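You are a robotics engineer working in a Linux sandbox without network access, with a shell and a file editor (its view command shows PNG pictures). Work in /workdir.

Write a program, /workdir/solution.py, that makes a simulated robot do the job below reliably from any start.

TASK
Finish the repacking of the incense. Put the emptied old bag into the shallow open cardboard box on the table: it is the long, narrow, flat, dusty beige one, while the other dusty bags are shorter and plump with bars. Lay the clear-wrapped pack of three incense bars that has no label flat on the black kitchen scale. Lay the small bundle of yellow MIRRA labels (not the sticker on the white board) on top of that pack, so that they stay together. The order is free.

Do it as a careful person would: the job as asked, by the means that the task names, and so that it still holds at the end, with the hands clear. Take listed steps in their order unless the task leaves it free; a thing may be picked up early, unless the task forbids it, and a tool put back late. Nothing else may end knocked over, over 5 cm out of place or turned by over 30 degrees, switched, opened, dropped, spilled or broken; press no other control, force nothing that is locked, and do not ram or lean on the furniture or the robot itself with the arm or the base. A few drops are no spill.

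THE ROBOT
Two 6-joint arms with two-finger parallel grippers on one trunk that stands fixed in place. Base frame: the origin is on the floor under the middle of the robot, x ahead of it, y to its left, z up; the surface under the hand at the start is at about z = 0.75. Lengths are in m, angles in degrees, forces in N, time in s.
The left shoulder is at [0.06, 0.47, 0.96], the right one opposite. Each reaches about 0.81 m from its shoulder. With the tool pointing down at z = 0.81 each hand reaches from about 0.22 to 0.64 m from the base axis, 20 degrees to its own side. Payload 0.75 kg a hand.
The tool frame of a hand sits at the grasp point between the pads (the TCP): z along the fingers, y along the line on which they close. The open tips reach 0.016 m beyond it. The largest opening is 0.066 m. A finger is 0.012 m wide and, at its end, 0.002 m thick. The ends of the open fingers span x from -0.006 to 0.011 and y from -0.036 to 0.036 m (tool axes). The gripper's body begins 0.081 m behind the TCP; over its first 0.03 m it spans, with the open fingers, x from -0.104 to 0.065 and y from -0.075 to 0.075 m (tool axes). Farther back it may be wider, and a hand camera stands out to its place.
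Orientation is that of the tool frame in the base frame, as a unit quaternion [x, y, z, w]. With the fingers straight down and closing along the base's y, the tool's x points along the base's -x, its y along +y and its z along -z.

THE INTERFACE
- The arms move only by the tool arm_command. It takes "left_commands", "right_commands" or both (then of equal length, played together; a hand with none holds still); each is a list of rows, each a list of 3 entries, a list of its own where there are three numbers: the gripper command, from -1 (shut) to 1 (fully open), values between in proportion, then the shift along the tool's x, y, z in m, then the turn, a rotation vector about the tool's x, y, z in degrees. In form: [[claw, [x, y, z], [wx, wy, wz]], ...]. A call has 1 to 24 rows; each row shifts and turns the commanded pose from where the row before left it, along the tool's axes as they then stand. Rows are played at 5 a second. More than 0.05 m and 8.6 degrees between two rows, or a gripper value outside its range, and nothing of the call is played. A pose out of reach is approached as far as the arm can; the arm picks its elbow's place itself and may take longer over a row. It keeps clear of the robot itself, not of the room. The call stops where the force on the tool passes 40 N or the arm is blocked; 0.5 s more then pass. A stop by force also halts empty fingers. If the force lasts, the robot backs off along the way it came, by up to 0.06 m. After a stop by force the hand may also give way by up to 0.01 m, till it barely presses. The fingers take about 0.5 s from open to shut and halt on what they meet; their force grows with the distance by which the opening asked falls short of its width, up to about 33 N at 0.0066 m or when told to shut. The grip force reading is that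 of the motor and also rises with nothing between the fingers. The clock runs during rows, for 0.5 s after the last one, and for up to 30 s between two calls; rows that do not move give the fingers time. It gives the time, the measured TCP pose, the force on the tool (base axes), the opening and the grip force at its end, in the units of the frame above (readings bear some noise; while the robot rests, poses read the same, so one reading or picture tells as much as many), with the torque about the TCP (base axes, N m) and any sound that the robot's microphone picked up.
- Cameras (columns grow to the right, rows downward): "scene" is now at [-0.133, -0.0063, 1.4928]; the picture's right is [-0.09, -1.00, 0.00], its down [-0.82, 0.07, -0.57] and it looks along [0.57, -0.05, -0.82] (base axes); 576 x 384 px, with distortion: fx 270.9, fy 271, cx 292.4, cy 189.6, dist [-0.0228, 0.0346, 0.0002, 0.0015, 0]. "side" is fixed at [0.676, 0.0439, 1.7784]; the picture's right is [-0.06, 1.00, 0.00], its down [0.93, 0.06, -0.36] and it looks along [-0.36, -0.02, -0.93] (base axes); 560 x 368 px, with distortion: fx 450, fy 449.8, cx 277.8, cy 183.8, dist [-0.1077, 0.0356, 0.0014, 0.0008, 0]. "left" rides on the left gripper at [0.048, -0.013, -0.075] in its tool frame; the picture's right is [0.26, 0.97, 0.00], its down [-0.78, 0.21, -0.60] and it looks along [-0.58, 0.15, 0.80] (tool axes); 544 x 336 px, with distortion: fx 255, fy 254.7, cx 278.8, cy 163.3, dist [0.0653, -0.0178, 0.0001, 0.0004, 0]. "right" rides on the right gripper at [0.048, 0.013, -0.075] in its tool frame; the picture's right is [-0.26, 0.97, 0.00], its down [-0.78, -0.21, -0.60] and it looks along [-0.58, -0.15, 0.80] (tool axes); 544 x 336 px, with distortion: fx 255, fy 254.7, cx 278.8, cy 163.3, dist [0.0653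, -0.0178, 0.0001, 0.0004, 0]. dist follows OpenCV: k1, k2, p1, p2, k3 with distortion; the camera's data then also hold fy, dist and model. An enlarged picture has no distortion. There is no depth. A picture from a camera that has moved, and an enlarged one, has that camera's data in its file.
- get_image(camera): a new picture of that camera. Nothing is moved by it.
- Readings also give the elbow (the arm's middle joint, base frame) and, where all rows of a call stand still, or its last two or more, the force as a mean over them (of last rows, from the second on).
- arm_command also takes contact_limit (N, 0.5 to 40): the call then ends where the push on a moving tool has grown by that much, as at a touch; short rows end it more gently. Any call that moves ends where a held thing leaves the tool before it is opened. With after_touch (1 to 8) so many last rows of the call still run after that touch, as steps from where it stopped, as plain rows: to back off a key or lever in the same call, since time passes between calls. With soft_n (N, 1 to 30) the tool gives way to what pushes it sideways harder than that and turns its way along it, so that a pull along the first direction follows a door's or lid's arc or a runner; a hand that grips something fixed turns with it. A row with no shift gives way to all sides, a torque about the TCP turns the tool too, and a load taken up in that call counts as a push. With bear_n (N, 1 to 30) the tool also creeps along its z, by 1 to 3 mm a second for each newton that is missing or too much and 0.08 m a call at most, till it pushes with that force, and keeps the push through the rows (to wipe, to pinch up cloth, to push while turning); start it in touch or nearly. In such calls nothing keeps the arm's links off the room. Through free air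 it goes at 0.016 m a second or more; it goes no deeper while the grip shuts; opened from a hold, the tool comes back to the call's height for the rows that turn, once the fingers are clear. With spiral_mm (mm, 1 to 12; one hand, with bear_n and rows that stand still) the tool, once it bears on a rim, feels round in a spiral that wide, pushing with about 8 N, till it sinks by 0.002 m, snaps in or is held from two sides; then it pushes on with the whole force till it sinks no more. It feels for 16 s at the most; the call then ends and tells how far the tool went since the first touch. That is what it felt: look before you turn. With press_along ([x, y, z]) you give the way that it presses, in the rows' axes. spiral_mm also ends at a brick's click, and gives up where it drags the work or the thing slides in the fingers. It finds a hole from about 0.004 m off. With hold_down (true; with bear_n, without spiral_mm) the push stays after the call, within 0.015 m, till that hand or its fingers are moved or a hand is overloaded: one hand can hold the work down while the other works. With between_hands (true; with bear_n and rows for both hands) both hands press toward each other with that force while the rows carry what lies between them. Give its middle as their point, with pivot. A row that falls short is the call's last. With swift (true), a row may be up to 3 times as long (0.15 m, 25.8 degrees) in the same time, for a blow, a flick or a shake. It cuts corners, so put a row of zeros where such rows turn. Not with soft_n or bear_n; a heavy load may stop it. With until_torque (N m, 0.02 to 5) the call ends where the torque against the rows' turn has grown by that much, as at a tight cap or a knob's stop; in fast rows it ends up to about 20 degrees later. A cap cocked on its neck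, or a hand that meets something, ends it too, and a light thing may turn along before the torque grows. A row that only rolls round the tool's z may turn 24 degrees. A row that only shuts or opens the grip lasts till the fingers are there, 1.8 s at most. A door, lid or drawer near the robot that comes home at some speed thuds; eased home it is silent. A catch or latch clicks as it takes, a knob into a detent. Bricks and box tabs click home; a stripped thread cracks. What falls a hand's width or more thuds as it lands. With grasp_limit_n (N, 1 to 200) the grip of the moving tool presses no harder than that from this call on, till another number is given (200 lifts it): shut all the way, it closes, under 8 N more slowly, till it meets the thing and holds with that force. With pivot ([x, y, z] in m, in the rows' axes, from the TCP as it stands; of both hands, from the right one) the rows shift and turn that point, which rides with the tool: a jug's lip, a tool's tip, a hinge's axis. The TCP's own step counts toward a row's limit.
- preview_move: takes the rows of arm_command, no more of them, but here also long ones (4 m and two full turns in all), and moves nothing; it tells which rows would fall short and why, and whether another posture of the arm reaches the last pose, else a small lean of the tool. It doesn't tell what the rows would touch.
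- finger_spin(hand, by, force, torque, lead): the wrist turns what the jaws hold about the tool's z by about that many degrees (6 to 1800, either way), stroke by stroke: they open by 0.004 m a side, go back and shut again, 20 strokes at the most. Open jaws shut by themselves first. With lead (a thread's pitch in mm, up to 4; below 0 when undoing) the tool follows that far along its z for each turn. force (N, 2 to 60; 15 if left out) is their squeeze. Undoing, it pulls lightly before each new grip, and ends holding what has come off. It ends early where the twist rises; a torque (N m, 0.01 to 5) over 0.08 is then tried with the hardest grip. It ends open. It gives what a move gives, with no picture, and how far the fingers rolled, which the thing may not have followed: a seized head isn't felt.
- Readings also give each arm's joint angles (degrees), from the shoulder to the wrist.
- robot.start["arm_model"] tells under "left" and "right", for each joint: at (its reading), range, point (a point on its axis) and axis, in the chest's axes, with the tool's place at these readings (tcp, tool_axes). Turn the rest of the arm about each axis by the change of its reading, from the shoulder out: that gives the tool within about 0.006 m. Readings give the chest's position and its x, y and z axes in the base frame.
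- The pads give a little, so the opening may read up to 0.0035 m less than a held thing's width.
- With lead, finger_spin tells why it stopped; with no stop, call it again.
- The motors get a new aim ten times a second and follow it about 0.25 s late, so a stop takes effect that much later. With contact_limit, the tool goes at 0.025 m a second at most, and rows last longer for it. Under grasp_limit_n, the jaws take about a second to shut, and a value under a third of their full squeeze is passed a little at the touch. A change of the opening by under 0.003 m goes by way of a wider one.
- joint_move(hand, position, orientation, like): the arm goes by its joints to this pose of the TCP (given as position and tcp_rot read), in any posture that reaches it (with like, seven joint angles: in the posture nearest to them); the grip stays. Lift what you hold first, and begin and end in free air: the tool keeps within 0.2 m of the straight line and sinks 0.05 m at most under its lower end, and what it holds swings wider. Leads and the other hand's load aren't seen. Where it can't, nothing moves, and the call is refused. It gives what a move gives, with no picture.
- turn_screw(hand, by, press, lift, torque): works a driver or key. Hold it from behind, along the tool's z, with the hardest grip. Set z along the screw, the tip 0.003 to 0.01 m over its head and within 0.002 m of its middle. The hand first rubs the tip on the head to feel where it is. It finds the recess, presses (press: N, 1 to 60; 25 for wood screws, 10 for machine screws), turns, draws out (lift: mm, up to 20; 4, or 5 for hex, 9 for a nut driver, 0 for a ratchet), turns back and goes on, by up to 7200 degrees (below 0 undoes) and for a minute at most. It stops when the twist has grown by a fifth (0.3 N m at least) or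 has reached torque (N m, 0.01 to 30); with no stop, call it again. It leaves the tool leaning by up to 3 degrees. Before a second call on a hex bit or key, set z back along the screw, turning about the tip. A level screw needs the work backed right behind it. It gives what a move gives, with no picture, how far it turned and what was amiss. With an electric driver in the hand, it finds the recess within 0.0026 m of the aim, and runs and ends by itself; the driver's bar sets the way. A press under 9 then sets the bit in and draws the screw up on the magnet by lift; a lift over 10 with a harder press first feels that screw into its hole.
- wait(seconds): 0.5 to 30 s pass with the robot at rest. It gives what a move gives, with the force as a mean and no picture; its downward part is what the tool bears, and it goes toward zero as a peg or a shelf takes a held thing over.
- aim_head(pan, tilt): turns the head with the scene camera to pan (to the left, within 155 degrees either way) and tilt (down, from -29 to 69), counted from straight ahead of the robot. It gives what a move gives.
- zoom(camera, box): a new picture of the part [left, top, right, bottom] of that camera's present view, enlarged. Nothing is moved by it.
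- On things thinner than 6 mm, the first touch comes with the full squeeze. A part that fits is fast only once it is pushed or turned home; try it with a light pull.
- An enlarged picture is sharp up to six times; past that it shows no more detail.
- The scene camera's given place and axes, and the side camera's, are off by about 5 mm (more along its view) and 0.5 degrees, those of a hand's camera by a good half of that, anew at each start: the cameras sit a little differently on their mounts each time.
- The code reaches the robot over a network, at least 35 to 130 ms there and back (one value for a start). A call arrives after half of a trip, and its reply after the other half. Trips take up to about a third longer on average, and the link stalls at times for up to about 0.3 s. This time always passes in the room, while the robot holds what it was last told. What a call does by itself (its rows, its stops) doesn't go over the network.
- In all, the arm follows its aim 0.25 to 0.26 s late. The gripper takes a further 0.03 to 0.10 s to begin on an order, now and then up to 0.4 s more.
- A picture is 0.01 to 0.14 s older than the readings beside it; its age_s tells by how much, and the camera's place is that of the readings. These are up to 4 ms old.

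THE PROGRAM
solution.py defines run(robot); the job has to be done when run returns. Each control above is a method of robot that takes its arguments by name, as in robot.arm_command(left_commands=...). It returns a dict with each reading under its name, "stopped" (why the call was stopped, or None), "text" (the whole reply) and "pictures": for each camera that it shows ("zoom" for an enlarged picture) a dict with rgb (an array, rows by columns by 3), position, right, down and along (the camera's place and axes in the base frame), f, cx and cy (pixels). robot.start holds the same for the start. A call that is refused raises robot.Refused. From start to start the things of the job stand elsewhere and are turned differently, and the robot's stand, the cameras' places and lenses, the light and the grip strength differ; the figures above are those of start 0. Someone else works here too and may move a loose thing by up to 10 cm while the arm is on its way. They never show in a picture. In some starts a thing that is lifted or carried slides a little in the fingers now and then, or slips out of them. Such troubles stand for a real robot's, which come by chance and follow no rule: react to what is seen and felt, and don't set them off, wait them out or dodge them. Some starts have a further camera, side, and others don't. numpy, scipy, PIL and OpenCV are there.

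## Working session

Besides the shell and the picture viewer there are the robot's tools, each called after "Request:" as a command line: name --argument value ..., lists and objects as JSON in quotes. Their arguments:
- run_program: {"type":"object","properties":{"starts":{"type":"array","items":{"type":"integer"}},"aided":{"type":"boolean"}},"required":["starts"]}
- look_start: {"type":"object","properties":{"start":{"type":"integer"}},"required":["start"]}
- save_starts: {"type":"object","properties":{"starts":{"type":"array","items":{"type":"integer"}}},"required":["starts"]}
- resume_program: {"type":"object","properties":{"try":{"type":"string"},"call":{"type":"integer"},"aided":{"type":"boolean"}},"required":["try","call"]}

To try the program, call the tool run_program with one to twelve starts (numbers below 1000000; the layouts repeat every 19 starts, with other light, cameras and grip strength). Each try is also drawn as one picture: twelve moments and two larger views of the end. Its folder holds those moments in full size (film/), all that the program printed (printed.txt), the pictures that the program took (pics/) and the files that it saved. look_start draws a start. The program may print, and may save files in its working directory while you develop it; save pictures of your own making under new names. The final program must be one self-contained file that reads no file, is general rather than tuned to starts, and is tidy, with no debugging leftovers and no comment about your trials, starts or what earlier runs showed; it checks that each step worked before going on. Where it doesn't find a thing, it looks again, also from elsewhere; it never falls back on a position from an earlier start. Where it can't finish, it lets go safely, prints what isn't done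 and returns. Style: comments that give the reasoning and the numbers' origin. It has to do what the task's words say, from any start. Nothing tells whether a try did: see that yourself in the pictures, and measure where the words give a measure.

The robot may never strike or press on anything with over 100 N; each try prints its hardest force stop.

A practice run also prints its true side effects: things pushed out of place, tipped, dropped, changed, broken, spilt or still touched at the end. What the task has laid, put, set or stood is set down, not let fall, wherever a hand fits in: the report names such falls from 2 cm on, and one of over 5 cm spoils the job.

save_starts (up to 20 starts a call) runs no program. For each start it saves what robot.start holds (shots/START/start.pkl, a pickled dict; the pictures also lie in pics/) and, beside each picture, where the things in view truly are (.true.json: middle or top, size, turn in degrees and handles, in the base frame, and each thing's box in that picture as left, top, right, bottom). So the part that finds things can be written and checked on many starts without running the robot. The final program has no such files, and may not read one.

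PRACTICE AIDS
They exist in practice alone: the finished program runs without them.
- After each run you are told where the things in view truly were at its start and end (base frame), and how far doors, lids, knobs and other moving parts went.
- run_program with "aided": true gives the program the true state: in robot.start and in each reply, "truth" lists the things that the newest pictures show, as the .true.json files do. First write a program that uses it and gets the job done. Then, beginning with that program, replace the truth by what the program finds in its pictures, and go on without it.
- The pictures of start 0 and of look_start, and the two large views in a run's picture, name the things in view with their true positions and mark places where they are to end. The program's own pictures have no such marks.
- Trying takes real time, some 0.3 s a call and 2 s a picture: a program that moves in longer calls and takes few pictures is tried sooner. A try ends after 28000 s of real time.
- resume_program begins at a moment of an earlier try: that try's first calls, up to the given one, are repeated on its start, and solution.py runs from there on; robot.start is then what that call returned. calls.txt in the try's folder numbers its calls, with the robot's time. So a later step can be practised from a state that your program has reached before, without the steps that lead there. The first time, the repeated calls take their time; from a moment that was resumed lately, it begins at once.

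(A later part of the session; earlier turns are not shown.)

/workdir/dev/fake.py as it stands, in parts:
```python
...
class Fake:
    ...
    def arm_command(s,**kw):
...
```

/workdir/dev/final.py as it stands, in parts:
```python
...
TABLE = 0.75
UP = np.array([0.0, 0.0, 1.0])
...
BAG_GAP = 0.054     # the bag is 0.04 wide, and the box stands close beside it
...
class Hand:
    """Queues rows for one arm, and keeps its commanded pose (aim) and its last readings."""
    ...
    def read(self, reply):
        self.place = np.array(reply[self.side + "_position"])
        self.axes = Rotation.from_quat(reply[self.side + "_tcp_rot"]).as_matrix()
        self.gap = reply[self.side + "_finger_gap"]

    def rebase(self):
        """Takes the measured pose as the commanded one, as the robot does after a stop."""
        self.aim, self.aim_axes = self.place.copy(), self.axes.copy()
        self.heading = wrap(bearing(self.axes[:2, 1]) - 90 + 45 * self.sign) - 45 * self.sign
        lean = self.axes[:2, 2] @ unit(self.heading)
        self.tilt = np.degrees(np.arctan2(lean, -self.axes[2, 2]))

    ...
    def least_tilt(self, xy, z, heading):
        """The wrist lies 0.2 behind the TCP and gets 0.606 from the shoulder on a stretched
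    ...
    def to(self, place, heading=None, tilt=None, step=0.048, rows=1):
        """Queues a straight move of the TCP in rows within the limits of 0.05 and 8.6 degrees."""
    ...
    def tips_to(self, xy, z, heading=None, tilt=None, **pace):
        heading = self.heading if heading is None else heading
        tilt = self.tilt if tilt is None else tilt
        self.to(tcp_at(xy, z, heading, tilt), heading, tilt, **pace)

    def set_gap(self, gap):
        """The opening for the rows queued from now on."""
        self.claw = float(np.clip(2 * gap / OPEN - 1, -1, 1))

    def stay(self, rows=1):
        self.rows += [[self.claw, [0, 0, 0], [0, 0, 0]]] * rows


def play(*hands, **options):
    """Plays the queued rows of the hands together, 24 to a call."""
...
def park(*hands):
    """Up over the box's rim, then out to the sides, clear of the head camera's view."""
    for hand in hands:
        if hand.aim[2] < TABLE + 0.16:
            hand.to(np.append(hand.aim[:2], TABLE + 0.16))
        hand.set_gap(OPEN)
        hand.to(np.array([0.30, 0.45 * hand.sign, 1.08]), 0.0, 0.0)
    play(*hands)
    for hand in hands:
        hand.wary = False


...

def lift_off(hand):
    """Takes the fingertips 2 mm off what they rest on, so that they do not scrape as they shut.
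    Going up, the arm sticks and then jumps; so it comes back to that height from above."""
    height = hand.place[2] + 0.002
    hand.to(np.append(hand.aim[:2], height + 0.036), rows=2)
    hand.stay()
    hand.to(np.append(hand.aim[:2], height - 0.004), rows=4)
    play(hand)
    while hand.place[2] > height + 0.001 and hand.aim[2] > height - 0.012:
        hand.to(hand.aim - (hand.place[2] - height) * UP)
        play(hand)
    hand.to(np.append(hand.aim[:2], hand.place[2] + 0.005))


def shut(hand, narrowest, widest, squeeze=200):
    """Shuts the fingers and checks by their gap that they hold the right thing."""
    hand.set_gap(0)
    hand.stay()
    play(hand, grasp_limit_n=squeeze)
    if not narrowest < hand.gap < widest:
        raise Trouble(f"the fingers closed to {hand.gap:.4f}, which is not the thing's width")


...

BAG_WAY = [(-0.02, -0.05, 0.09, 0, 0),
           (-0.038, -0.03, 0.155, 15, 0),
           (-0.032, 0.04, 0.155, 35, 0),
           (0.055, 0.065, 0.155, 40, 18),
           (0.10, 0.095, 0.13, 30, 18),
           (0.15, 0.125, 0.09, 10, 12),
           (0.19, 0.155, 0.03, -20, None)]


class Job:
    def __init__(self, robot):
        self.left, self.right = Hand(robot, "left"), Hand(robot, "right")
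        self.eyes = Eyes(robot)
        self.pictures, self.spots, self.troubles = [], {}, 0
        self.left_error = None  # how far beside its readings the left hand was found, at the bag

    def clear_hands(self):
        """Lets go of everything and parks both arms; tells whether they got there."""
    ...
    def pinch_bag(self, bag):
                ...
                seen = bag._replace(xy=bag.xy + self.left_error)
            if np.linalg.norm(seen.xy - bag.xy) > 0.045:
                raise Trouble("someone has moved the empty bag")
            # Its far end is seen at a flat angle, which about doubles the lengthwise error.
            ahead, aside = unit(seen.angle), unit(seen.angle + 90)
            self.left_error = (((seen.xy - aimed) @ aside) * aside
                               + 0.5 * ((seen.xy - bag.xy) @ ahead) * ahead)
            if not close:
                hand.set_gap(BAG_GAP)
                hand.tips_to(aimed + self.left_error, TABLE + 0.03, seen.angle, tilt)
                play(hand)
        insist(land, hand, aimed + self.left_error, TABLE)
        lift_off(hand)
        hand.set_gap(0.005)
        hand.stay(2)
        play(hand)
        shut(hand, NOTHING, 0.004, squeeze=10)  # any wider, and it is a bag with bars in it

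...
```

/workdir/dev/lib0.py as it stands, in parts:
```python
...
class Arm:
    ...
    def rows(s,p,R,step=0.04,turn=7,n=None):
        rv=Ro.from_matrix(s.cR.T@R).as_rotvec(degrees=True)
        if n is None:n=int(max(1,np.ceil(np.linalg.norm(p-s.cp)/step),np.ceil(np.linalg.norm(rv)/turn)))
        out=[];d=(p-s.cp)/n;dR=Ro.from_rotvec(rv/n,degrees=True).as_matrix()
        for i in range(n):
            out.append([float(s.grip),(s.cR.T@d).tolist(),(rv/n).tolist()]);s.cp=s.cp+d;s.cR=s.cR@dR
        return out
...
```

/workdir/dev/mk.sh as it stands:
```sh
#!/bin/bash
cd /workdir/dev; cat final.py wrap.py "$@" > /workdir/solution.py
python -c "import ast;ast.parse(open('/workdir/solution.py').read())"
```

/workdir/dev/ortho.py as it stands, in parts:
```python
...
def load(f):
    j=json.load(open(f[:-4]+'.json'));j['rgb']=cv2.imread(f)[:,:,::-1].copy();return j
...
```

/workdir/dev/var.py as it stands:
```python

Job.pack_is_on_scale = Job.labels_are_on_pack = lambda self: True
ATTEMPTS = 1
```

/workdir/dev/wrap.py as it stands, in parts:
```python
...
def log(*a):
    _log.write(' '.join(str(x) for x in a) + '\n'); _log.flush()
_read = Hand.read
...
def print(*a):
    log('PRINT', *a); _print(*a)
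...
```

```bash
cd /workdir; cat runs/042_*/log.txt | cut -c1-210
```

```text
l t=25.5 p=[0.6003 0.1384 0.901 ] err=[0. 0. 0.] h=0 a=0 F=[7.3, -4.4, 1.8] gap=0.002 stopped in row 2 (left hand): the force on the tool passed its limit at 40 N (the readings are from after the 
w 26.7 [0.6003, 0.1384, 0.901] [2.6, -0.6, 1.2] 0.002 10.4 [-1.5, -0.8, -1.6]
w 27.8 [0.6003, 0.1384, 0.901] [2.9, -1.7, 1.6] 0.002 10.0 [-1.4, 0.0, -0.9]
w 28.9 [0.6002, 0.1384, 0.9009] [2.0, -1.8, 1.3] 0.002 10.4 [-0.4, -0.4, -1.2]
sq10 30.2 [0.6002, 0.1384, 0.9008] [-0.  0. -0.] [2.3, -1.4, 1.6] 0.002 10.4 [35.1, 49.6, 0.0, 45.1, -12.6, 66.0, 31.2] 
  move 31.7 [0.5886, 0.1484, 0.8886] [-12. -26. -12.] [-19.9, 14.1, -1.3] 0.002 10.1 [34.2, 45.5, 0.0, 54.8, -10.5, 60.3, 29.6] stopped in row 4 (left hand): the force on the tool passed i
  move 33.0 [0.5937, 0.1459, 0.8831] [ 5. 34. -5.] [17.9, -13.6, 1.1] 0.002 10.1 [34.5, 48.0, 0.0, 51.2, -11.3, 62.1, 30.5] stopped in row 3 (left hand): the force on the tool passed i
  move 34.6 [0.5811, 0.1568, 0.878] [-13. -25. -15.] [-15.6, 11.2, -1.7] 0.002 10.1 [33.6, 44.1, 0.0, 59.2, -9.3, 58.3, 28.1] stopped in row 4 (left hand): the force on the tool passed i
  move 35.9 [0.5903, 0.1538, 0.8768] [ 9. 33. -1.] [17.4, -12.7, 0.3] 0.002 10.0 [33.8, 46.9, 0.0, 54.1, -10.8, 60.9, 29.5] stopped in row 4 (left hand): the force on the tool passed i
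w 37.1 [0.5894, 0.1543, 0.8744] [18.0, -12.2, -0.3] 0.002 9.8 [-0.6, -0.2, -1.0]
w 38.2 [0.5893, 0.1543, 0.8745] [17.2, -12.2, 0.0] 0.002 10.1 [-1.5, 0.2, -0.8]
w 39.4 [0.5893, 0.1543, 0.8745] [16.5, -10.4, -0.4] 0.002 9.8 [-0.9, -0.9, -0.6]
sq4 40.6 [0.5892, 0.1541, 0.8747] [-1.  0. -2.] [2.2, -1.7, -4.3] 0.0021 3.7 [33.8, 46.8, 0.0, 54.7, -10.7, 60.7, 29.5] 
  move 42.2 [0.5782, 0.167, 0.8671] [-12. -23. -10.] [-15.6, 11.0, -2.2] 0.0021 4.2 [32.6, 43.3, 0.0, 62.6, -8.4, 56.1, 26.3] stopped in row 4 (left hand): the force on the tool passed i
  move 43.9 [0.5901, 0.1549, 0.8677] [12. 24.  1.] [14.9, -10.3, 1.4] 0.0021 3.1 [33.7, 48.1, 0.0, 53.4, -10.7, 61.5, 29.2] stopped in row 4 (left hand): the force on the tool passed i
  move 45.5 [0.5802, 0.1681, 0.8621] [-10. -23. -16.] [-17.7, 13.6, -1.1] 0.0021 3.6 [32.4, 44.9, 0.0, 60.4, -8.2, 58.1, 26.6] stopped in row 4 (left hand): the force on the tool passed i
  move 46.9 [0.5938, 0.1534, 0.8648] [14. 21.  3.] [-27.1, 26.9, -1.2] 0.0021 3.6 [33.5, 50.1, 0.0, 50.1, -10.0, 63.6, 29.2] 
w 48.0 [0.5903, 0.146, 0.8643] [-16.7, 17.8, 0.3] 0.0021 3.6 [-1.1, -0.4, 0.4]
w 49.2 [0.5859, 0.1388, 0.8643] [-11.9, 11.4, 1.4] 0.0021 3.5 [-0.4, 0.1, 0.5]
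w 50.3 [0.5816, 0.1317, 0.864] [-12.1, 9.3, 0.6] 0.0021 3.6 [-1.2, 0.3, 0.0]
sq2 51.6 [0.5816, 0.1315, 0.8639] [ 1. -1.  2.] [-11.3, 8.3, 1.7] 0.0021 4.2 [35.7, 50.4, 0.0, 49.6, -9.4, 63.7, 29.4] 
  move 52.8 [0.5748, 0.1352, 0.853] [ -5. -33.  -9.] [-27.7, 20.0, -4.6] 0.0021 3.7 [35.6, 49.7, 0.0, 52.9, -8.8, 62.1, 28.9] stopped in row 3 (left hand): the force on the tool passed i
  move 53.8 [0.5757, 0.1349, 0.8542] [ 1. 36.  1.] [11.3, -7.4, 1.3] 0.0021 3.6 [35.6, 49.8, 0.0, 52.5, -8.9, 62.3, 28.9] stopped in row 2 (left hand): the force on the tool passed i
  move 55.0 [0.5698, 0.137, 0.8497] [ -6. -34. -14.] [-17.0, 12.8, -2.7] 0.0021 3.4 [35.6, 48.7, 0.0, 55.4, -8.4, 60.8, 28.6] stopped in row 3 (left hand): the force on the tool passed i
  move 56.0 [0.5713, 0.1365, 0.8517] [ 2. 36.  2.] [-19.2, 13.1, -5.0] 0.0021 3.3 [35.6, 48.8, 0.0, 54.7, -8.6, 61.1, 28.7] stopped in row 3 (left hand): the force on the tool passed i
w 57.1 [0.5713, 0.1365, 0.8517] [-15.6, 11.9, -3.8] 0.0021 3.6 [-0.6, -0.3, 0.1]
w 58.3 [0.5714, 0.1365, 0.8517] [-15.2, 11.9, -3.0] 0.0021 3.8 [-1.1, -0.4, -0.1]
w 59.4 [0.5713, 0.1365, 0.8516] [5.2, -4.6, 1.9] 0.0021 4.1 [-0.5, -0.8, 0.4]
sq1 60.7 [0.5713, 0.1366, 0.8516] [ 0.  0. -0.] [-2.1, 2.0, 0.4] 0.0021 3.4 [35.6, 48.9, 0.0, 54.7, -8.6, 61.1, 28.7] 
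  move 62.0 [0.5594, 0.1403, 0.8392] [-12. -32. -13.] [-11.2, 6.7, -0.8] 0.0029 2.2 [35.5, 47.1, 0.0, 60.3, -7.4, 58.0, 27.4] stopped in row 4 (left hand): the force on the tool passed i
  move 63.1 [0.5629, 0.1391, 0.8405] [ 3. 35.  1.] [30.6, -22.9, 4.2] 0.0021 1.0 [35.6, 47.8, 0.0, 58.6, -7.9, 58.8, 27.8] stopped in row 3 (left hand): the force on the tool passed i
  move 64.2 [0.5586, 0.1409, 0.8353] [ -4. -34. -15.] [-0.4, -0.5, 0.0] 0.0025 2.0 [35.6, 47.5, 0.0, 60.3, -7.5, 57.9, 27.5] stopped in row 3 (left hand): the force on the tool passed i
  move 65.3 [0.5591, 0.1401, 0.8353] [ 1. 35.  0.] [2.2, -0.1, 1.1] 0.0019 0.7 [35.6, 47.6, 0.0, 60.1, -7.6, 58.0, 27.6] stopped in row 3 (left hand): the force on the tool passed i
w 66.4 [0.559, 0.1402, 0.8353] [3.4, -3.6, 0.5] 0.0019 0.8 [0.0, 0.1, -0.1]
w 67.6 [0.559, 0.1402, 0.8353] [3.5, -2.2, 0.9] 0.0019 0.6 [-0.8, -0.3, 1.0]
w 68.7 [0.559, 0.1402, 0.8352] [3.0, -2.6, 0.8] 0.0019 0.4 [-0.4, -0.4, 0.2]
```

```bash
cd /workdir/dev; cat > x7.py <<'EOF'

def run(robot):
    L = Hand(robot, 'left'); L.claw = -1.0
    def go(tag, **k):
        while L.rows:
            rows, L.rows = L.rows[:12], L.rows[12:]
            r = robot.arm_command(left_commands=rows, **k)
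            log(tag, r['time'], r['left_position'], r['left_contact_force'], r['left_finger_gap'], r['left_joint angles'], (r['stopped'] or '')[:30])
            _read(L, r)
            if r['stopped']: L.rebase(); L.rows = []; return False
        return True
    n = 0
    for p, h, a in (([0.601, 0.2106, 0.924], -27, 25), ([0.517, 0.238, 0.924], -31, 37)):
        while n < 6:
            L.to(np.array(p), h, a, step=0.002)
            if go('move'): break
            n += 1
EOF
./mk.sh x7.py
```

```text
(no output)
```

Request:
resume_program --try "runs/041_start110" --call 21 --aided true

```text
start 110: the program ran to its end; ended at 33 s after 6 calls; force stops 7, the hardest at 40 N; side effects: old bag is still touched; picture: runs/043_start110/film.png
truly, at the start (base frame, m): empty dusty bag middle [0.554, 0.117, 0.756]; order box top [0.456, 0.272, 0.756], turned -92.0 degrees; unlabelled incense pack middle [0.454, -0.057, 0.756], turned -38.0 degrees; kitchen scale pan top [0.518, -0.25, 0.768], turned -90.0 degrees; bundle of mirra labels middle [0.638, -0.105, 0.755], turned -2.0 degrees; open order box middle [0.456, 0.272, 0.787], turned -92.0 degrees; kitchen scale tare button middle [0.414, -0.305, 0.769], slid to -0.0 (shut 0.0, open 0.002); label slip middle [0.529, 0.115, 0.751], its own corners [[0.505, 0.124, 0.751], [0.506, 0.103, 0.751], [0.554, 0.107, 0.751], [0.552, 0.128, 0.751]], 100% lying open; kitchen scale middle [0.5, -0.25, 0.759], turned -90.0 degrees; packing tape roll middle [0.437, -0.421, 0.774], turned -90.0 degrees; sealed bundle of cellophane bags middle [0.454, 0.471, 0.752], its own corners [[0.344, 0.568, 0.753], [0.311, 0.506, 0.753], [0.564, 0.375, 0.752], [0.597, 0.437, 0.753]], 100% lying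 open; new cellophane bag middle [0.449, 0.477, 0.755]; crumpled empty bag middle [0.509, 0.532, 0.757]; pino incense bar middle [0.74, 0.105, 0.756], turned -82.0 degrees
truly, at the end (base frame, m): empty dusty bag middle [0.564, 0.132, 0.859]; order box top [0.454, 0.28, 0.756], turned -90.0 degrees; unlabelled incense pack middle [0.454, -0.057, 0.756], turned -38.0 degrees; kitchen scale pan top [0.518, -0.25, 0.768], turned -90.0 degrees; bundle of mirra labels middle [0.638, -0.105, 0.755], turned -2.0 degrees; label slip middle [0.515, 0.124, 0.862], its own corners [[0.497, 0.133, 0.845], [0.494, 0.113, 0.851], [0.533, 0.116, 0.88], [0.536, 0.136, 0.874]], 89% lying open; dusty pino bag middle [0.7, 0.113, 0.784]; pino incense bar middle [0.701, 0.119, 0.783], turned -95.0 degrees; pino incense bar middle [0.693, 0.106, 0.778], turned 109.0 degrees; pino label slip middle [0.748, 0.099, 0.773], its own corners [[0.728, 0.114, 0.789], [0.72, 0.089, 0.767], [0.767, 0.083, 0.757], [0.775, 0.109, 0.778]], 89% lying open; open order box middle [0.454, 0.279, 0.787], turned -90.0 degrees; canela incense bar middle [0.84, 0.173, 0.756], turned -79.0 degrees; canela incense bar middle [0.845, 0.16, 0.756], turned -79.0 degrees; rosa incense bar middle [0.837, 0.064, 0.756], turned -84.0 degrees; rosa incense bar middle [0.841, 0.05, 0.756], turned -84.0 degrees; dusty canela bag middle [0.855, 0.169, 0.757]
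truly, parts that move: kitchen scale tare button slides from 0 (shut) to 2 (open) mm: -0 at the start, -0 to -0 on the way, -0 at the end
```

```bash
cd /workdir; cat runs/043_*/log.txt | cut -c1-210
```

```text
l t=25.5 p=[0.6003 0.1384 0.901 ] err=[0. 0. 0.] h=0 a=0 F=[7.3, -4.4, 1.8] gap=0.002 stopped in row 2 (left hand): the force on the tool passed its limit at 40 N (the readings are from after the 
move 26.6 [0.6001, 0.1398, 0.8986] [-17.5, 13.0, -5.1] 0.002 [35.0, 49.4, 0.0, 45.7, -12.3, 65.6, 31.0] stopped in row 3 (left hand): 
move 27.9 [0.5992, 0.14, 0.8971] [-14.1, 9.8, -3.5] 0.002 [34.9, 49.4, 0.0, 46.1, -12.2, 65.4, 30.9] stopped in row 3 (left hand): 
move 29.2 [0.5992, 0.1399, 0.8972] [-0.8, -0.6, -0.2] 0.002 [34.9, 49.4, 0.0, 46.1, -12.2, 65.4, 30.9] stopped in row 4 (left hand): 
move 30.3 [0.5981, 0.1404, 0.895] [-17.3, 14.3, -5.3] 0.002 [34.8, 49.1, 0.0, 46.9, -11.7, 64.9, 30.7] stopped in row 3 (left hand): 
move 31.6 [0.5977, 0.1405, 0.8945] [-1.8, 1.9, -0.8] 0.002 [34.8, 49.0, 0.0, 47.1, -11.5, 64.8, 30.5] stopped in row 4 (left hand): 
move 32.9 [0.5969, 0.1407, 0.8924] [-3.1, 1.7, -1.1] 0.002 [34.7, 49.0, 0.0, 47.6, -11.2, 64.5, 30.2] stopped in row 4 (left hand): 
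```

```bash
cd /workdir; for r in 034 035 036 037; do echo == $r; cat runs/${r}_*/log.txt | cut -c1-150; done; python - <<'EOF'
import pickle,glob
for n in (110,111,129,130):
    try:
        s=pickle.load(open(f'/workdir/shots/{n}/start.pkl','rb')); print(n,[k for k in s if k not in('pictures',)][:30]); break
    except Exception as e: print(n,e)
EOF
```

```text
== 034
r t=17.4 p=[ 0.3202 -0.4228  1.0534] err=[-179.8 -302.8  203.4] h=70 a=55 F=[-14.8, -2.7, -20.2] gap=0.0661 stopped in row 4 (right hand): the force o
== 035
ease 12.9 [0.5797, 0.1255, 0.7681] [-2.  4. -4.] [-17.6, 13.7, 0.6] 0.0538 0.1 
gap 0.030 14.2 [0.5795, 0.1259, 0.7684] [-2.  4. -4.] [3.0, -2.1, 0.0] 0.0299 0.1 
gap 0.020 15.6 [0.5796, 0.126, 0.7684] [-2.  4. -4.] [3.4, -3.5, -0.5] 0.0201 0.1 
gap 0.012 16.9 [0.5797, 0.1261, 0.7684] [-2.  4. -4.] [4.1, -2.8, -0.8] 0.0123 0.0 
gap 0.008 18.3 [0.5798, 0.126, 0.7685] [-2.  4. -3.] [-6.5, 5.7, 0.4] 0.0078 0.0 
gap 0.004 19.6 [0.5798, 0.126, 0.7685] [-2.  4. -3.] [3.6, -2.6, -1.1] 0.0038 0.1 
up 20.6 [0.5767, 0.129, 0.7905] [ -5.   7. -26.] [-0.7, 1.0, -7.9] 0.0038 0.0 
up 21.7 [0.5789, 0.1271, 0.8306] [ -3.   5. -26.] [-0.2, -0.5, -8.2] 0.0038 0.1 
up 22.7 [0.5798, 0.1267, 0.8706] [ -2.   5. -26.] [0.4, 0.1, -8.1] 0.0038 0.0 
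up 23.8 [0.5818, 0.1252, 0.9142] [  0.   3. -23.] [-3.4, 3.2, -7.4] 0.0038 0.0 
side 25.2 [0.5707, 0.1528, 0.9178] [ -1.   1. -19.] [24.6, -19.5, 1.6] 0.0038 0.1 
side 26.3 [0.5613, 0.1827, 0.9192] [ -0.   1. -18.] [22.8, -16.7, -0.4] 0.0038 0.0 
== 036
ease 12.9 [0.5803, 0.1248, 0.7673] [-1.  3. -1.] [-20.1, 15.6, 2.0] 0.0538 0.1 
gap 0.005 14.9 [0.5821, 0.1242, 0.7724] [0. 2. 4.] [-7.7, 5.9, 3.9] 0.0053 0.0 
gap 0.001 15.9 [0.5822, 0.1242, 0.7722] [0. 2. 4.] [-7.5, 5.7, 3.5] 0.0015 33.2 
up 17.0 [0.5771, 0.1289, 0.7865] [ -5.   7. -26.] [-0.5, 0.8, -7.4] 0.0015 32.8 
up 18.0 [0.578, 0.1283, 0.8257] [ -4.   6. -27.] [0.1, 0.2, -8.5] 0.0015 32.8 
up 19.3 [0.5802, 0.1269, 0.8665] [ -2.   5. -26.] [7.2, -4.8, -8.3] 0.0015 32.8 
up 20.4 [0.582, 0.1258, 0.91] [  0.   4. -23.] [-2.6, 2.1, -8.0] 0.0015 33.4 
side 21.7 [0.5712, 0.1519, 0.9127] [ -1.   0. -20.] [25.5, -19.7, 0.4] 0.0015 33.5 
side 22.8 [0.561, 0.1827, 0.9154] [ -1.   1. -18.] [22.0, -15.9, -0.2] 0.0015 32.8 
== 037
ease 11.6 [0.5748, 0.0607, 0.7738] [-1.  0. -2.] [15.3, -17.2, 0.8] 0.0541 0.0 
gap 0.005 13.2 [0.5734, 0.0618, 0.773] [-2.  1. -3.] [6.5, -7.9, 1.2] 0.0044 0.0 
gap 0.001 14.3 [0.5733, 0.0619, 0.7729] [-2.  1. -3.] [-4.2, 3.3, 3.4] 0.0013 32.1 
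up 15.3 [0.5706, 0.0663, 0.7942] [ -5.   6. -27.] [11.0, -12.2, -8.2] 0.0013 32.2 
up 16.2 [0.5706, 0.0665, 0.8297] [ -5.   6. -31.] [-1.5, 1.4, -8.0] 0.0013 31.6 
up 17.2 [0.5719, 0.0649, 0.8704] [ -4.   4. -30.] [-0.4, -0.2, -8.7] 0.0013 32.0 
up 18.1 [0.5741, 0.0633, 0.9097] [ -1.   3. -31.] [-0.2, -0.5, -8.7] 0.0013 32.4 
side 19.2 [0.5635, 0.092, 0.9176] [ -2.   1. -23.] [19.9, -21.6, -2.1] 0.0013 31.8 
side 20.1 [0.5533, 0.1223, 0.9196] [ -2.   2. -21.] [17.5, -17.8, -1.3] 0.0013 31.5 
110 ['stopped', 'text', 'time', 'left_position', 'left_tcp_rot', 'left_contact_force', 'left_torque', 'left_finger_gap', 'left_grasp_force', 'left_joint angles', 'left_elbow', 'right_position', 'right_tcp_rot', 'right_contact_force', 'right_torque', 'right_finger_gap', 'right_grasp_force', 'right_joint angles', 'right_elbow', 'chest position', 'chest axes', 'head pan, tilt', 'arm_model']
```

```bash
cd /workdir/dev; python - <<'EOF'
s=open('final.py').read()
def rep(a,b):
    global s
    assert s.count(a)==1,(a,s.count(a))
    s=s.replace(a,b)
a=s.index('def lift_off'); b=s.index('def shut(')
s=s[:a]+'''def lift_off(hand):
    """Takes the fingertips about 5 mm off what they rest on, so that they trap no film under
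    them as they shut. Going up, the arm sticks and then jumps; so it comes back from above,
    where friction halts it some 7 mm over its aim."""
    floor = hand.place[2]
    hand.to(np.append(hand.aim[:2], floor + 0.04), rows=2)
    hand.stay()
    hand.to(np.append(hand.aim[:2], floor - 0.002), rows=4)
    play(hand)
    if hand.place[2] > floor + 0.0065:
        hand.to(hand.aim - (hand.place[2] - floor - 0.005) * UP)
        play(hand)
    hand.to(np.append(hand.aim[:2], hand.place[2] + 0.006))  # the middle of the friction's range


'''+s[b:]
rep('''                hand.set_gap(BAG_GAP)
                hand.tips_to(aimed + self.left_error, TABLE + 0.03, seen.angle, tilt)
''','''                xy = aimed + self.left_error
                hand.set_gap(BAG_GAP)
                hand.tips_to(xy, TABLE + 0.03, seen.angle,
                             max(12, hand.least_tilt(xy, TABLE + 0.03, seen.angle)))
''')
rep('''            hand.to(np.append(hand.aim[:2], TABLE + 0.16))
''','''            tilt = max(hand.tilt, hand.least_tilt(hand.aim[:2], TABLE + 0.15, hand.heading))
            hand.to(np.append(hand.aim[:2], TABLE + 0.16), tilt=tilt)
''')
a=s.index('BAG_WAY = ['); b=s.index('class Job')
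s=s[:a]+'''BAG_WAY = [(-0.02, -0.05, 0.09, 0, 0),
           (-0.038, -0.03, 0.16, 15, 0),
           (-0.032, 0.04, 0.16, 38, 0),
           (0.055, 0.075, 0.16, 46, 18),
           (0.105, 0.10, 0.14, 36, 18),
           (0.155, 0.13, 0.09, 14, 12),
           (0.20, 0.16, 0.03, -20, None)]


'''+s[b:]
open('final.py','w').write(s)
EOF
./mk.sh var.py
```

```text
(no output)
```

Request:
run_program --starts '[110,111,129,130,149,107,123,102]' --aided true

```text
start 110: the program ran to its end; ended at 41 s after 31 calls; force stops 0; side effects: none; picture: runs/044_start110/film.png
truly, at the start (base frame, m): empty dusty bag middle [0.554, 0.117, 0.756]; order box top [0.456, 0.272, 0.756], turned -92.0 degrees; unlabelled incense pack middle [0.454, -0.057, 0.756], turned -38.0 degrees; kitchen scale pan top [0.518, -0.25, 0.768], turned -90.0 degrees; bundle of mirra labels middle [0.638, -0.105, 0.755], turned -2.0 degrees; open order box middle [0.456, 0.272, 0.787], turned -92.0 degrees; kitchen scale tare button middle [0.414, -0.305, 0.769], slid to -0.0 (shut 0.0, open 0.002); label slip middle [0.529, 0.115, 0.751], its own corners [[0.505, 0.124, 0.751], [0.506, 0.103, 0.751], [0.554, 0.107, 0.751], [0.552, 0.128, 0.751]], 100% lying open; kitchen scale middle [0.5, -0.25, 0.759], turned -90.0 degrees; packing tape roll middle [0.437, -0.421, 0.774], turned -90.0 degrees; sealed bundle of cellophane bags middle [0.454, 0.471, 0.752], its own corners [[0.344, 0.568, 0.753], [0.311, 0.506, 0.753], [0.564, 0.375, 0.752], [0.597, 0.437, 0.753]], 100% lying open; new cellophane bag middle [0.449, 0.477, 0.755]; crumpled empty bag middle [0.509, 0.532, 0.757]; pino incense bar middle [0.74, 0.105, 0.756], turned -82.0 degrees
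truly, at the end (base frame, m): empty dusty bag middle [0.378, 0.311, 0.798]; order box top [0.452, 0.281, 0.756], turned -89.0 degrees; unlabelled incense pack middle [0.454, -0.057, 0.756], turned -38.0 degrees; kitchen scale pan top [0.518, -0.25, 0.768], turned -90.0 degrees; bundle of mirra labels middle [0.638, -0.105, 0.755], turned -2.0 degrees; label slip middle [0.339, 0.333, 0.782], its own corners [[0.349, 0.338, 0.758], [0.335, 0.323, 0.758], [0.328, 0.328, 0.805], [0.342, 0.344, 0.805]], 27% lying open; packing tape roll middle [0.437, -0.421, 0.774], turned -90.0 degrees; new cellophane bag middle [0.449, 0.477, 0.755]; kitchen scale tare button middle [0.414, -0.305, 0.769], slid to -0.0 (shut 0.0, open 0.002); sealed bundle of cellophane bags middle [0.454, 0.471, 0.752], its own corners [[0.344, 0.568, 0.753], [0.311, 0.506, 0.753], [0.564, 0.375, 0.752], [0.597, 0.437, 0.753]], 100% lying open; crumpled empty bag middle [0.448, 0.603, 0.762]; open order box middle [0.452, 0.28, 0.787], turned -89.0 degrees; crumpled empty bag middle [0.509, 0.532, 0.757]; dusty pino bag middle [0.506, 0.244, 0.779]; new cellophane bag middle [0.488, -0.625, 0.75]; pino incense bar middle [0.504, 0.238, 0.78], turned 46.0 degrees
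truly, parts that move: kitchen scale tare button slides from 0 (shut) to 2 (open) mm: -0 at the start, -0 to -0 on the way, -0 at the end
All three steps are done.

start 111: the program ran to its end; ended at 45 s after 31 calls; force stops 5, the hardest at 51 N; side effects: none; picture: runs/044_start111/film.png
truly, at the start (base frame, m): empty dusty bag middle [0.554, 0.067, 0.756]; order box top [0.468, 0.226, 0.756], turned -89.0 degrees; unlabelled incense pack middle [0.438, -0.093, 0.756], turned -106.0 degrees; kitchen scale pan top [0.518, -0.3, 0.768], turned -90.0 degrees; bundle of mirra labels middle [0.63, -0.118, 0.755], turned -166.0 degrees; open order box middle [0.468, 0.226, 0.787], turned -89.0 degrees; label slip middle [0.529, 0.065, 0.751], its own corners [[0.505, 0.074, 0.751], [0.506, 0.053, 0.751], [0.554, 0.057, 0.751], [0.552, 0.078, 0.751]], 100% lying open; kitchen scale tare button middle [0.414, -0.355, 0.769], slid to -0.0 (shut 0.0, open 0.002); kitchen scale middle [0.5, -0.3, 0.759], turned -90.0 degrees; sealed bundle of cellophane bags middle [0.454, 0.421, 0.752], its own corners [[0.344, 0.518, 0.753], [0.311, 0.456, 0.753], [0.564, 0.325, 0.752], [0.597, 0.387, 0.753]], 100% lying open; new cellophane bag middle [0.449, 0.427, 0.755]
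truly, at the end (base frame, m): empty dusty bag middle [0.577, 0.105, 0.799]; order box top [0.468, 0.228, 0.756], turned -89.0 degrees; unlabelled incense pack middle [0.438, -0.093, 0.756], turned -106.0 degrees; kitchen scale pan top [0.518, -0.3, 0.768], turned -90.0 degrees; bundle of mirra labels middle [0.63, -0.118, 0.755], turned -166.0 degrees; packing tape roll middle [0.437, -0.471, 0.774], turned -90.0 degrees; kitchen scale tare button middle [0.414, -0.355, 0.769], slid to -0.0 (shut 0.0, open 0.002); new cellophane bag middle [0.449, 0.427, 0.755]; sealed bundle of cellophane bags middle [0.454, 0.421, 0.752], its own corners [[0.344, 0.518, 0.753], [0.311, 0.456, 0.753], [0.564, 0.325, 0.752], [0.597, 0.387, 0.753]], 100% lying open; crumpled empty bag middle [0.448, 0.553, 0.762]; crumpled empty bag middle [0.509, 0.482, 0.757]; kitchen scale middle [0.5, -0.3, 0.759], turned -90.0 degrees; open order box middle [0.468, 0.228, 0.787], turned -89.0 degrees; new cellophane bag middle [0.488, -0.675, 0.75]; mobile phone middle [0.575, -0.565, 0.754], turned -82.0 degrees
truly, parts that move: kitchen scale tare button slides from 0 (shut) to 2 (open) mm: -0 at the start, -0 to -0 on the way, -0 at the end
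Trouble in putting the empty bag into the box: stopped in row 3 (left hand): the force on the tool passed its limit at 40 N (the readings are from after the stop); the commanded pose is now the measured one
Trouble in drawing the arms back: stopped in row 2 (left hand): the force on the tool passed its limit at 40 N (the readings are from after the stop); the commanded pose is now the measured one
Not done: putting the empty bag into the box.

start 129: the program ran to its end; ended at 41 s after 31 calls; force stops 0; side effects: none; picture: runs/044_start129/film.png
truly, at the start (base frame, m): empty dusty bag middle [0.554, 0.117, 0.756]; order box top [0.456, 0.272, 0.756], turned -92.0 degrees; unlabelled incense pack middle [0.454, -0.057, 0.756], turned -38.0 degrees; kitchen scale pan top [0.518, -0.25, 0.768], turned -90.0 degrees; bundle of mirra labels middle [0.638, -0.105, 0.755], turned -2.0 degrees; open order box middle [0.456, 0.272, 0.787], turned -92.0 degrees; tape strip middle [0.3, 0.136, 0.75], turned -96.0 degrees; label slip middle [0.529, 0.115, 0.751], its own corners [[0.505, 0.124, 0.751], [0.506, 0.103, 0.751], [0.554, 0.107, 0.751], [0.552, 0.128, 0.751]], 100% lying open; sealed bundle of cellophane bags middle [0.454, 0.471, 0.752], its own corners [[0.344, 0.568, 0.753], [0.311, 0.506, 0.753], [0.564, 0.375, 0.752], [0.597, 0.437, 0.753]], 100% lying open; kitchen scale tare button middle [0.414, -0.305, 0.769], slid to -0.0 (shut 0.0, open 0.002); new cellophane bag middle [0.449, 0.477, 0.755]; kitchen scale middle [0.5, -0.25, 0.759], turned -90.0 degrees; pino incense bar middle [0.74, 0.105, 0.756], turned -82.0 degrees; crumpled empty bag middle [0.509, 0.532, 0.757]
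truly, at the end (base frame, m): empty dusty bag middle [0.373, 0.315, 0.78]; order box top [0.44, 0.284, 0.756], turned -91.0 degrees; unlabelled incense pack middle [0.454, -0.057, 0.756], turned -38.0 degrees; kitchen scale pan top [0.518, -0.25, 0.768], turned -90.0 degrees; bundle of mirra labels middle [0.638, -0.105, 0.755], turned -2.0 degrees; label slip middle [0.343, 0.324, 0.77], its own corners [[0.362, 0.338, 0.76], [0.365, 0.318, 0.758], [0.323, 0.31, 0.78], [0.32, 0.331, 0.783]], 100% lying open; packing tape roll middle [0.437, -0.421, 0.774], turned -90.0 degrees; new cellophane bag middle [0.449, 0.477, 0.755]; sealed bundle of cellophane bags middle [0.454, 0.471, 0.752], its own corners [[0.344, 0.568, 0.753], [0.311, 0.506, 0.753], [0.564, 0.375, 0.752], [0.596, 0.437, 0.753]], 100% lying open; kitchen scale tare button middle [0.414, -0.305, 0.769], slid to -0.0 (shut 0.0, open 0.002); open order box middle [0.44, 0.283, 0.787], turned -91.0 degrees; crumpled empty bag middle [0.448, 0.603, 0.762]; crumpled empty bag middle [0.509, 0.532, 0.757]; dusty pino bag middle [0.509, 0.271, 0.802]; pino incense bar middle [0.511, 0.276, 0.799], turned 62.0 degrees; new cellophane bag middle [0.488, -0.625, 0.75]
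truly, parts that move: kitchen scale tare button slides from 0 (shut) to 2 (open) mm: -0 at the start, -0 to -0 on the way, -0 at the end
All three steps are done.

start 130: the program ran to its end; ended at 49 s after 31 calls; force stops 1, the hardest at 40 N; side effects: none; picture: runs/044_start130/film.png
truly, at the start (base frame, m): empty dusty bag middle [0.554, 0.067, 0.756]; order box top [0.468, 0.226, 0.756], turned -89.0 degrees; unlabelled incense pack middle [0.438, -0.093, 0.756], turned -106.0 degrees; kitchen scale pan top [0.518, -0.3, 0.768], turned -90.0 degrees; bundle of mirra labels middle [0.63, -0.118, 0.755], turned -166.0 degrees; tape strip middle [0.3, 0.086, 0.75], turned -96.0 degrees; kitchen scale tare button middle [0.414, -0.355, 0.769], slid to -0.0 (shut 0.0, open 0.002); open order box middle [0.468, 0.226, 0.787], turned -89.0 degrees; kitchen scale middle [0.5, -0.3, 0.759], turned -90.0 degrees; label slip middle [0.529, 0.065, 0.751], its own corners [[0.505, 0.074, 0.751], [0.506, 0.053, 0.751], [0.554, 0.057, 0.751], [0.552, 0.078, 0.751]], 100% lying open; packing tape roll middle [0.437, -0.471, 0.774], turned -90.0 degrees; sealed bundle of cellophane bags middle [0.454, 0.421, 0.752], its own corners [[0.344, 0.518, 0.753], [0.311, 0.456, 0.753], [0.564, 0.325, 0.752], [0.597, 0.387, 0.753]], 100% lying open; new cellophane bag middle [0.449, 0.427, 0.755]
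truly, at the end (base frame, m): empty dusty bag middle [0.414, 0.227, 0.798]; order box top [0.466, 0.231, 0.756], turned -88.0 degrees; unlabelled incense pack middle [0.438, -0.093, 0.756], turned -106.0 degrees; kitchen scale pan top [0.518, -0.3, 0.768], turned -90.0 degrees; bundle of mirra labels middle [0.63, -0.118, 0.755], turned -166.0 degrees; packing tape roll middle [0.437, -0.471, 0.774], turned -90.0 degrees; kitchen scale tare button middle [0.414, -0.355, 0.769], slid to -0.0 (shut 0.0, open 0.002); new cellophane bag middle [0.449, 0.428, 0.755]; sealed bundle of cellophane bags middle [0.454, 0.421, 0.752], its own corners [[0.344, 0.518, 0.753], [0.311, 0.456, 0.753], [0.564, 0.325, 0.752], [0.597, 0.387, 0.753]], 100% lying open; crumpled empty bag middle [0.448, 0.553, 0.762]; crumpled empty bag middle [0.509, 0.482, 0.757]; label slip middle [0.399, 0.206, 0.794], its own corners [[0.406, 0.181, 0.796], [0.414, 0.193, 0.811], [0.391, 0.231, 0.793], [0.384, 0.219, 0.778]], 73% lying open; kitchen scale middle [0.5, -0.3, 0.759], turned -90.0 degrees; open order box middle [0.466, 0.23, 0.787], turned -88.0 degrees; new cellophane bag middle [0.488, -0.675, 0.75]; pino incense bar middle [0.513, 0.207, 0.786], turned -7.0 degrees
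truly, parts that move: kitchen scale tare button slides from 0 (shut) to 2 (open) mm: -0 at the start, -0 to -0 on the way, -0 at the end
All three steps are done.

start 149: the program ran to its end; ended at 27 s after 23 calls; force stops 0; side effects: none; picture: runs/044_start149/film.png
truly, at the start (base frame, m): empty dusty bag middle [0.554, 0.067, 0.756]; order box top [0.468, 0.226, 0.756], turned -89.0 degrees; unlabelled incense pack middle [0.438, -0.093, 0.756], turned -106.0 degrees; kitchen scale pan top [0.518, -0.3, 0.768], turned -90.0 degrees; bundle of mirra labels middle [0.63, -0.118, 0.755], turned -166.0 degrees; tape strip middle [0.3, 0.086, 0.75], turned -96.0 degrees; open order box middle [0.468, 0.226, 0.787], turned -89.0 degrees; kitchen scale tare button middle [0.414, -0.355, 0.769], slid to -0.0 (shut 0.0, open 0.002); kitchen scale middle [0.5, -0.3, 0.759], turned -90.0 degrees; label slip middle [0.529, 0.065, 0.751], its own corners [[0.505, 0.074, 0.751], [0.506, 0.053, 0.751], [0.554, 0.057, 0.751], [0.552, 0.078, 0.751]], 100% lying open; packing tape roll middle [0.437, -0.471, 0.774], turned -90.0 degrees; sealed bundle of cellophane bags middle [0.454, 0.421, 0.752], its own corners [[0.344, 0.518, 0.753], [0.311, 0.456, 0.753], [0.564, 0.325, 0.752], [0.597, 0.387, 0.753]], 100% lying open; new cellophane bag middle [0.449, 0.427, 0.755]
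truly, at the end (base frame, m): empty dusty bag middle [0.554, 0.067, 0.756]; order box top [0.468, 0.227, 0.756], turned -89.0 degrees; unlabelled incense pack middle [0.438, -0.093, 0.756], turned -106.0 degrees; kitchen scale pan top [0.518, -0.3, 0.768], turned -90.0 degrees; bundle of mirra labels middle [0.63, -0.118, 0.755], turned -166.0 degrees; packing tape roll middle [0.437, -0.471, 0.774], turned -90.0 degrees; kitchen scale tare button middle [0.414, -0.355, 0.769], slid to -0.0 (shut 0.0, open 0.002); new cellophane bag middle [0.449, 0.427, 0.755]; sealed bundle of cellophane bags middle [0.454, 0.421, 0.752], its own corners [[0.344, 0.518, 0.753], [0.311, 0.456, 0.753], [0.564, 0.325, 0.752], [0.597, 0.387, 0.753]], 100% lying open; crumpled empty bag middle [0.448, 0.553, 0.762]; crumpled empty bag middle [0.509, 0.482, 0.757]; kitchen scale middle [0.5, -0.3, 0.759], turned -90.0 degrees; open order box middle [0.468, 0.226, 0.787], turned -89.0 degrees; new cellophane bag middle [0.488, -0.675, 0.75]; mobile phone middle [0.575, -0.565, 0.754], turned -82.0 degrees
truly, parts that move: kitchen scale tare button slides from 0 (shut) to 2 (open) mm: -0 at the start, -0 to -0 on the way, -0 at the end
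Trouble in putting the empty bag into the box: the fingers closed to 0.0001, which is not the thing's width
Not done: putting the empty bag into the box.

start 107: the program ran to its end; ended at 38 s after 30 calls; force stops 0; side effects: none; picture: runs/044_start107/film.png
truly, at the start (base frame, m): empty dusty bag middle [0.554, 0.217, 0.756]; order box top [0.468, 0.376, 0.756], turned -89.0 degrees; unlabelled incense pack middle [0.379, 0.015, 0.756], turned 69.0 degrees; kitchen scale pan top [0.518, -0.15, 0.768], turned -90.0 degrees; bundle of mirra labels middle [0.617, 0.122, 0.755], turned -101.0 degrees; open order box middle [0.468, 0.376, 0.787], turned -89.0 degrees; label slip middle [0.529, 0.215, 0.751], its own corners [[0.505, 0.224, 0.751], [0.506, 0.203, 0.751], [0.554, 0.207, 0.751], [0.552, 0.228, 0.751]], 100% lying open; kitchen scale tare button middle [0.414, -0.205, 0.769], slid to -0.0 (shut 0.0, open 0.002); kitchen scale middle [0.5, -0.15, 0.759], turned -90.0 degrees; packing tape roll middle [0.437, -0.321, 0.774], turned -90.0 degrees
truly, at the end (base frame, m): empty dusty bag middle [0.426, 0.38, 0.786]; order box top [0.465, 0.38, 0.757], turned -87.0 degrees; unlabelled incense pack middle [0.379, 0.015, 0.756], turned 69.0 degrees; kitchen scale pan top [0.518, -0.15, 0.768], turned -90.0 degrees; bundle of mirra labels middle [0.617, 0.122, 0.755], turned -101.0 degrees; open order box middle [0.465, 0.38, 0.788], turned -87.0 degrees; packing tape roll middle [0.437, -0.321, 0.774], turned -90.0 degrees; pino incense bar middle [0.504, 0.355, 0.779], turned 78.0 degrees; label slip middle [0.451, 0.304, 0.768], its own corners [[0.462, 0.283, 0.756], [0.463, 0.283, 0.777], [0.441, 0.325, 0.779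], [0.44, 0.325, 0.758]], 20% lying open; new cellophane bag middle [0.449, 0.578, 0.755]; dusty pino bag middle [0.508, 0.352, 0.774]; sealed bundle of cellophane bags middle [0.454, 0.571, 0.752], its own corners [[0.344, 0.668, 0.753], [0.311, 0.606, 0.753], [0.564, 0.475, 0.752], [0.597, 0.537, 0.753]], 100% lying open; new cellophane bag middle [0.488, -0.525, 0.75]; pino incense bar middle [0.505, 0.357, 0.764], turned 78.0 degrees; tape strip middle [0.3, 0.236, 0.75], turned -96.0 degrees; new cellophane bag middle [0.488, -0.605, 0.75]
truly, parts that move: kitchen scale tare button slides from 0 (shut) to 2 (open) mm: -0 at the start, -0 to -0 on the way, -0 at the end
All three steps are done.

start 123: the program ran to its end; ended at 39 s after 31 calls; force stops 0; side effects: none; picture: runs/044_start123/film.png
truly, at the start (base frame, m): empty dusty bag middle [0.504, 0.066, 0.756]; order box top [0.418, 0.226, 0.756], turned -89.0 degrees; unlabelled incense pack middle [0.375, -0.096, 0.756], turned -2.0 degrees; kitchen scale pan top [0.468, -0.3, 0.768], turned -90.0 degrees; bundle of mirra labels middle [0.622, -0.085, 0.755], turned -9.0 degrees; kitchen scale tare button middle [0.364, -0.355, 0.769], slid to -0.0 (shut 0.0, open 0.002); open order box middle [0.418, 0.226, 0.787], turned -89.0 degrees; label slip middle [0.479, 0.065, 0.751], its own corners [[0.455, 0.074, 0.751], [0.456, 0.053, 0.751], [0.504, 0.057, 0.751], [0.502, 0.077, 0.751]], 100% lying open; kitchen scale middle [0.45, -0.3, 0.759], turned -90.0 degrees; packing tape roll middle [0.387, -0.471, 0.774], turned -90.0 degrees; pino incense bar middle [0.69, 0.055, 0.756], turned -82.0 degrees; sealed bundle of cellophane bags middle [0.404, 0.421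, 0.752], its own corners [[0.294, 0.518, 0.753], [0.262, 0.456, 0.753], [0.514, 0.324, 0.752], [0.547, 0.387, 0.753]], 100% lying open; new cellophane bag middle [0.399, 0.427, 0.755]; pino incense bar middle [0.695, 0.039, 0.756], turned -82.0 degrees
truly, at the end (base frame, m): empty dusty bag middle [0.347, 0.255, 0.784]; order box top [0.411, 0.236, 0.757], turned -86.0 degrees; unlabelled incense pack middle [0.375, -0.096, 0.756], turned -2.0 degrees; kitchen scale pan top [0.468, -0.3, 0.768], turned -90.0 degrees; bundle of mirra labels middle [0.622, -0.085, 0.755], turned -9.0 degrees; packing tape roll middle [0.387, -0.471, 0.774], turned -90.0 degrees; kitchen scale tare button middle [0.364, -0.355, 0.769], slid to -0.0 (shut 0.0, open 0.002); new cellophane bag middle [0.397, 0.431, 0.755]; sealed bundle of cellophane bags middle [0.404, 0.421, 0.752], its own corners [[0.294, 0.518, 0.753], [0.262, 0.456, 0.753], [0.514, 0.325, 0.752], [0.547, 0.387, 0.753]], 100% lying open; crumpled empty bag middle [0.398, 0.552, 0.762]; crumpled empty bag middle [0.458, 0.482, 0.756]; label slip middle [0.333, 0.246, 0.763], its own corners [[0.343, 0.27, 0.765], [0.357, 0.254, 0.768], [0.322, 0.222, 0.762], [0.308, 0.237, 0.759]], 100% lying open; kitchen scale middle [0.45, -0.3, 0.759], turned -90.0 degrees; open order box middle [0.411, 0.235, 0.788], turned -86.0 degrees; mobile phone middle [0.525, -0.565, 0.754], turned -82.0 degrees; pino incense bar middle [0.471, 0.229, 0.763], turned 45.0 degrees
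truly, parts that move: kitchen scale tare button slides from 0 (shut) to 2 (open) mm: -0 at the start, -0 to -0 on the way, -0 at the end
All three steps are done.

start 102: the program ran to its end; ended at 38 s after 30 calls; force stops 0; side effects: none; picture: runs/044_start102/film.png
truly, at the start (base frame, m): empty dusty bag middle [0.504, 0.066, 0.756]; order box top [0.418, 0.226, 0.756], turned -89.0 degrees; unlabelled incense pack middle [0.403, -0.077, 0.756], turned -54.0 degrees; kitchen scale pan top [0.468, -0.3, 0.768], turned -90.0 degrees; bundle of mirra labels middle [0.545, -0.071, 0.755], turned 111.0 degrees; open order box middle [0.418, 0.226, 0.787], turned -89.0 degrees; kitchen scale tare button middle [0.364, -0.355, 0.769], slid to -0.0 (shut 0.0, open 0.002); kitchen scale middle [0.45, -0.3, 0.759], turned -90.0 degrees; label slip middle [0.479, 0.065, 0.751], its own corners [[0.455, 0.074, 0.751], [0.456, 0.053, 0.751], [0.504, 0.057, 0.751], [0.502, 0.077, 0.751]], 100% lying open; packing tape roll middle [0.387, -0.471, 0.774], turned -90.0 degrees; sealed bundle of cellophane bags middle [0.404, 0.421, 0.752], its own corners [[0.294, 0.518, 0.753], [0.262, 0.456, 0.753], [0.514, 0.324, 0.752], [0.547, 0.387, 0.753]], 100% lying open; new cellophane bag middle [0.399, 0.427, 0.755]
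truly, at the end (base frame, m): empty dusty bag middle [0.37, 0.23, 0.78]; order box top [0.416, 0.229, 0.756], turned -88.0 degrees; unlabelled incense pack middle [0.403, -0.077, 0.756], turned -54.0 degrees; kitchen scale pan top [0.468, -0.3, 0.768], turned -90.0 degrees; bundle of mirra labels middle [0.545, -0.071, 0.755], turned 111.0 degrees; packing tape roll middle [0.387, -0.471, 0.774], turned -90.0 degrees; kitchen scale tare button middle [0.364, -0.355, 0.769], slid to -0.0 (shut 0.0, open 0.002); new cellophane bag middle [0.399, 0.427, 0.755]; sealed bundle of cellophane bags middle [0.404, 0.421, 0.752], its own corners [[0.294, 0.518, 0.753], [0.262, 0.456, 0.753], [0.514, 0.325, 0.752], [0.547, 0.387, 0.753]], 100% lying open; crumpled empty bag middle [0.398, 0.552, 0.762]; crumpled empty bag middle [0.459, 0.482, 0.757]; kitchen scale middle [0.45, -0.3, 0.759], turned -90.0 degrees; open order box middle [0.416, 0.228, 0.787], turned -88.0 degrees; mobile phone middle [0.525, -0.565, 0.754], turned -82.0 degrees; pino incense bar middle [0.459, 0.222, 0.763], turned 38.0 degrees; new cellophane bag middle [0.438, -0.675, 0.75]
truly, parts that move: kitchen scale tare button slides from 0 (shut) to 2 (open) mm: -0 at the start, -0 to -0 on the way, -0 at the end
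All three steps are done.
```

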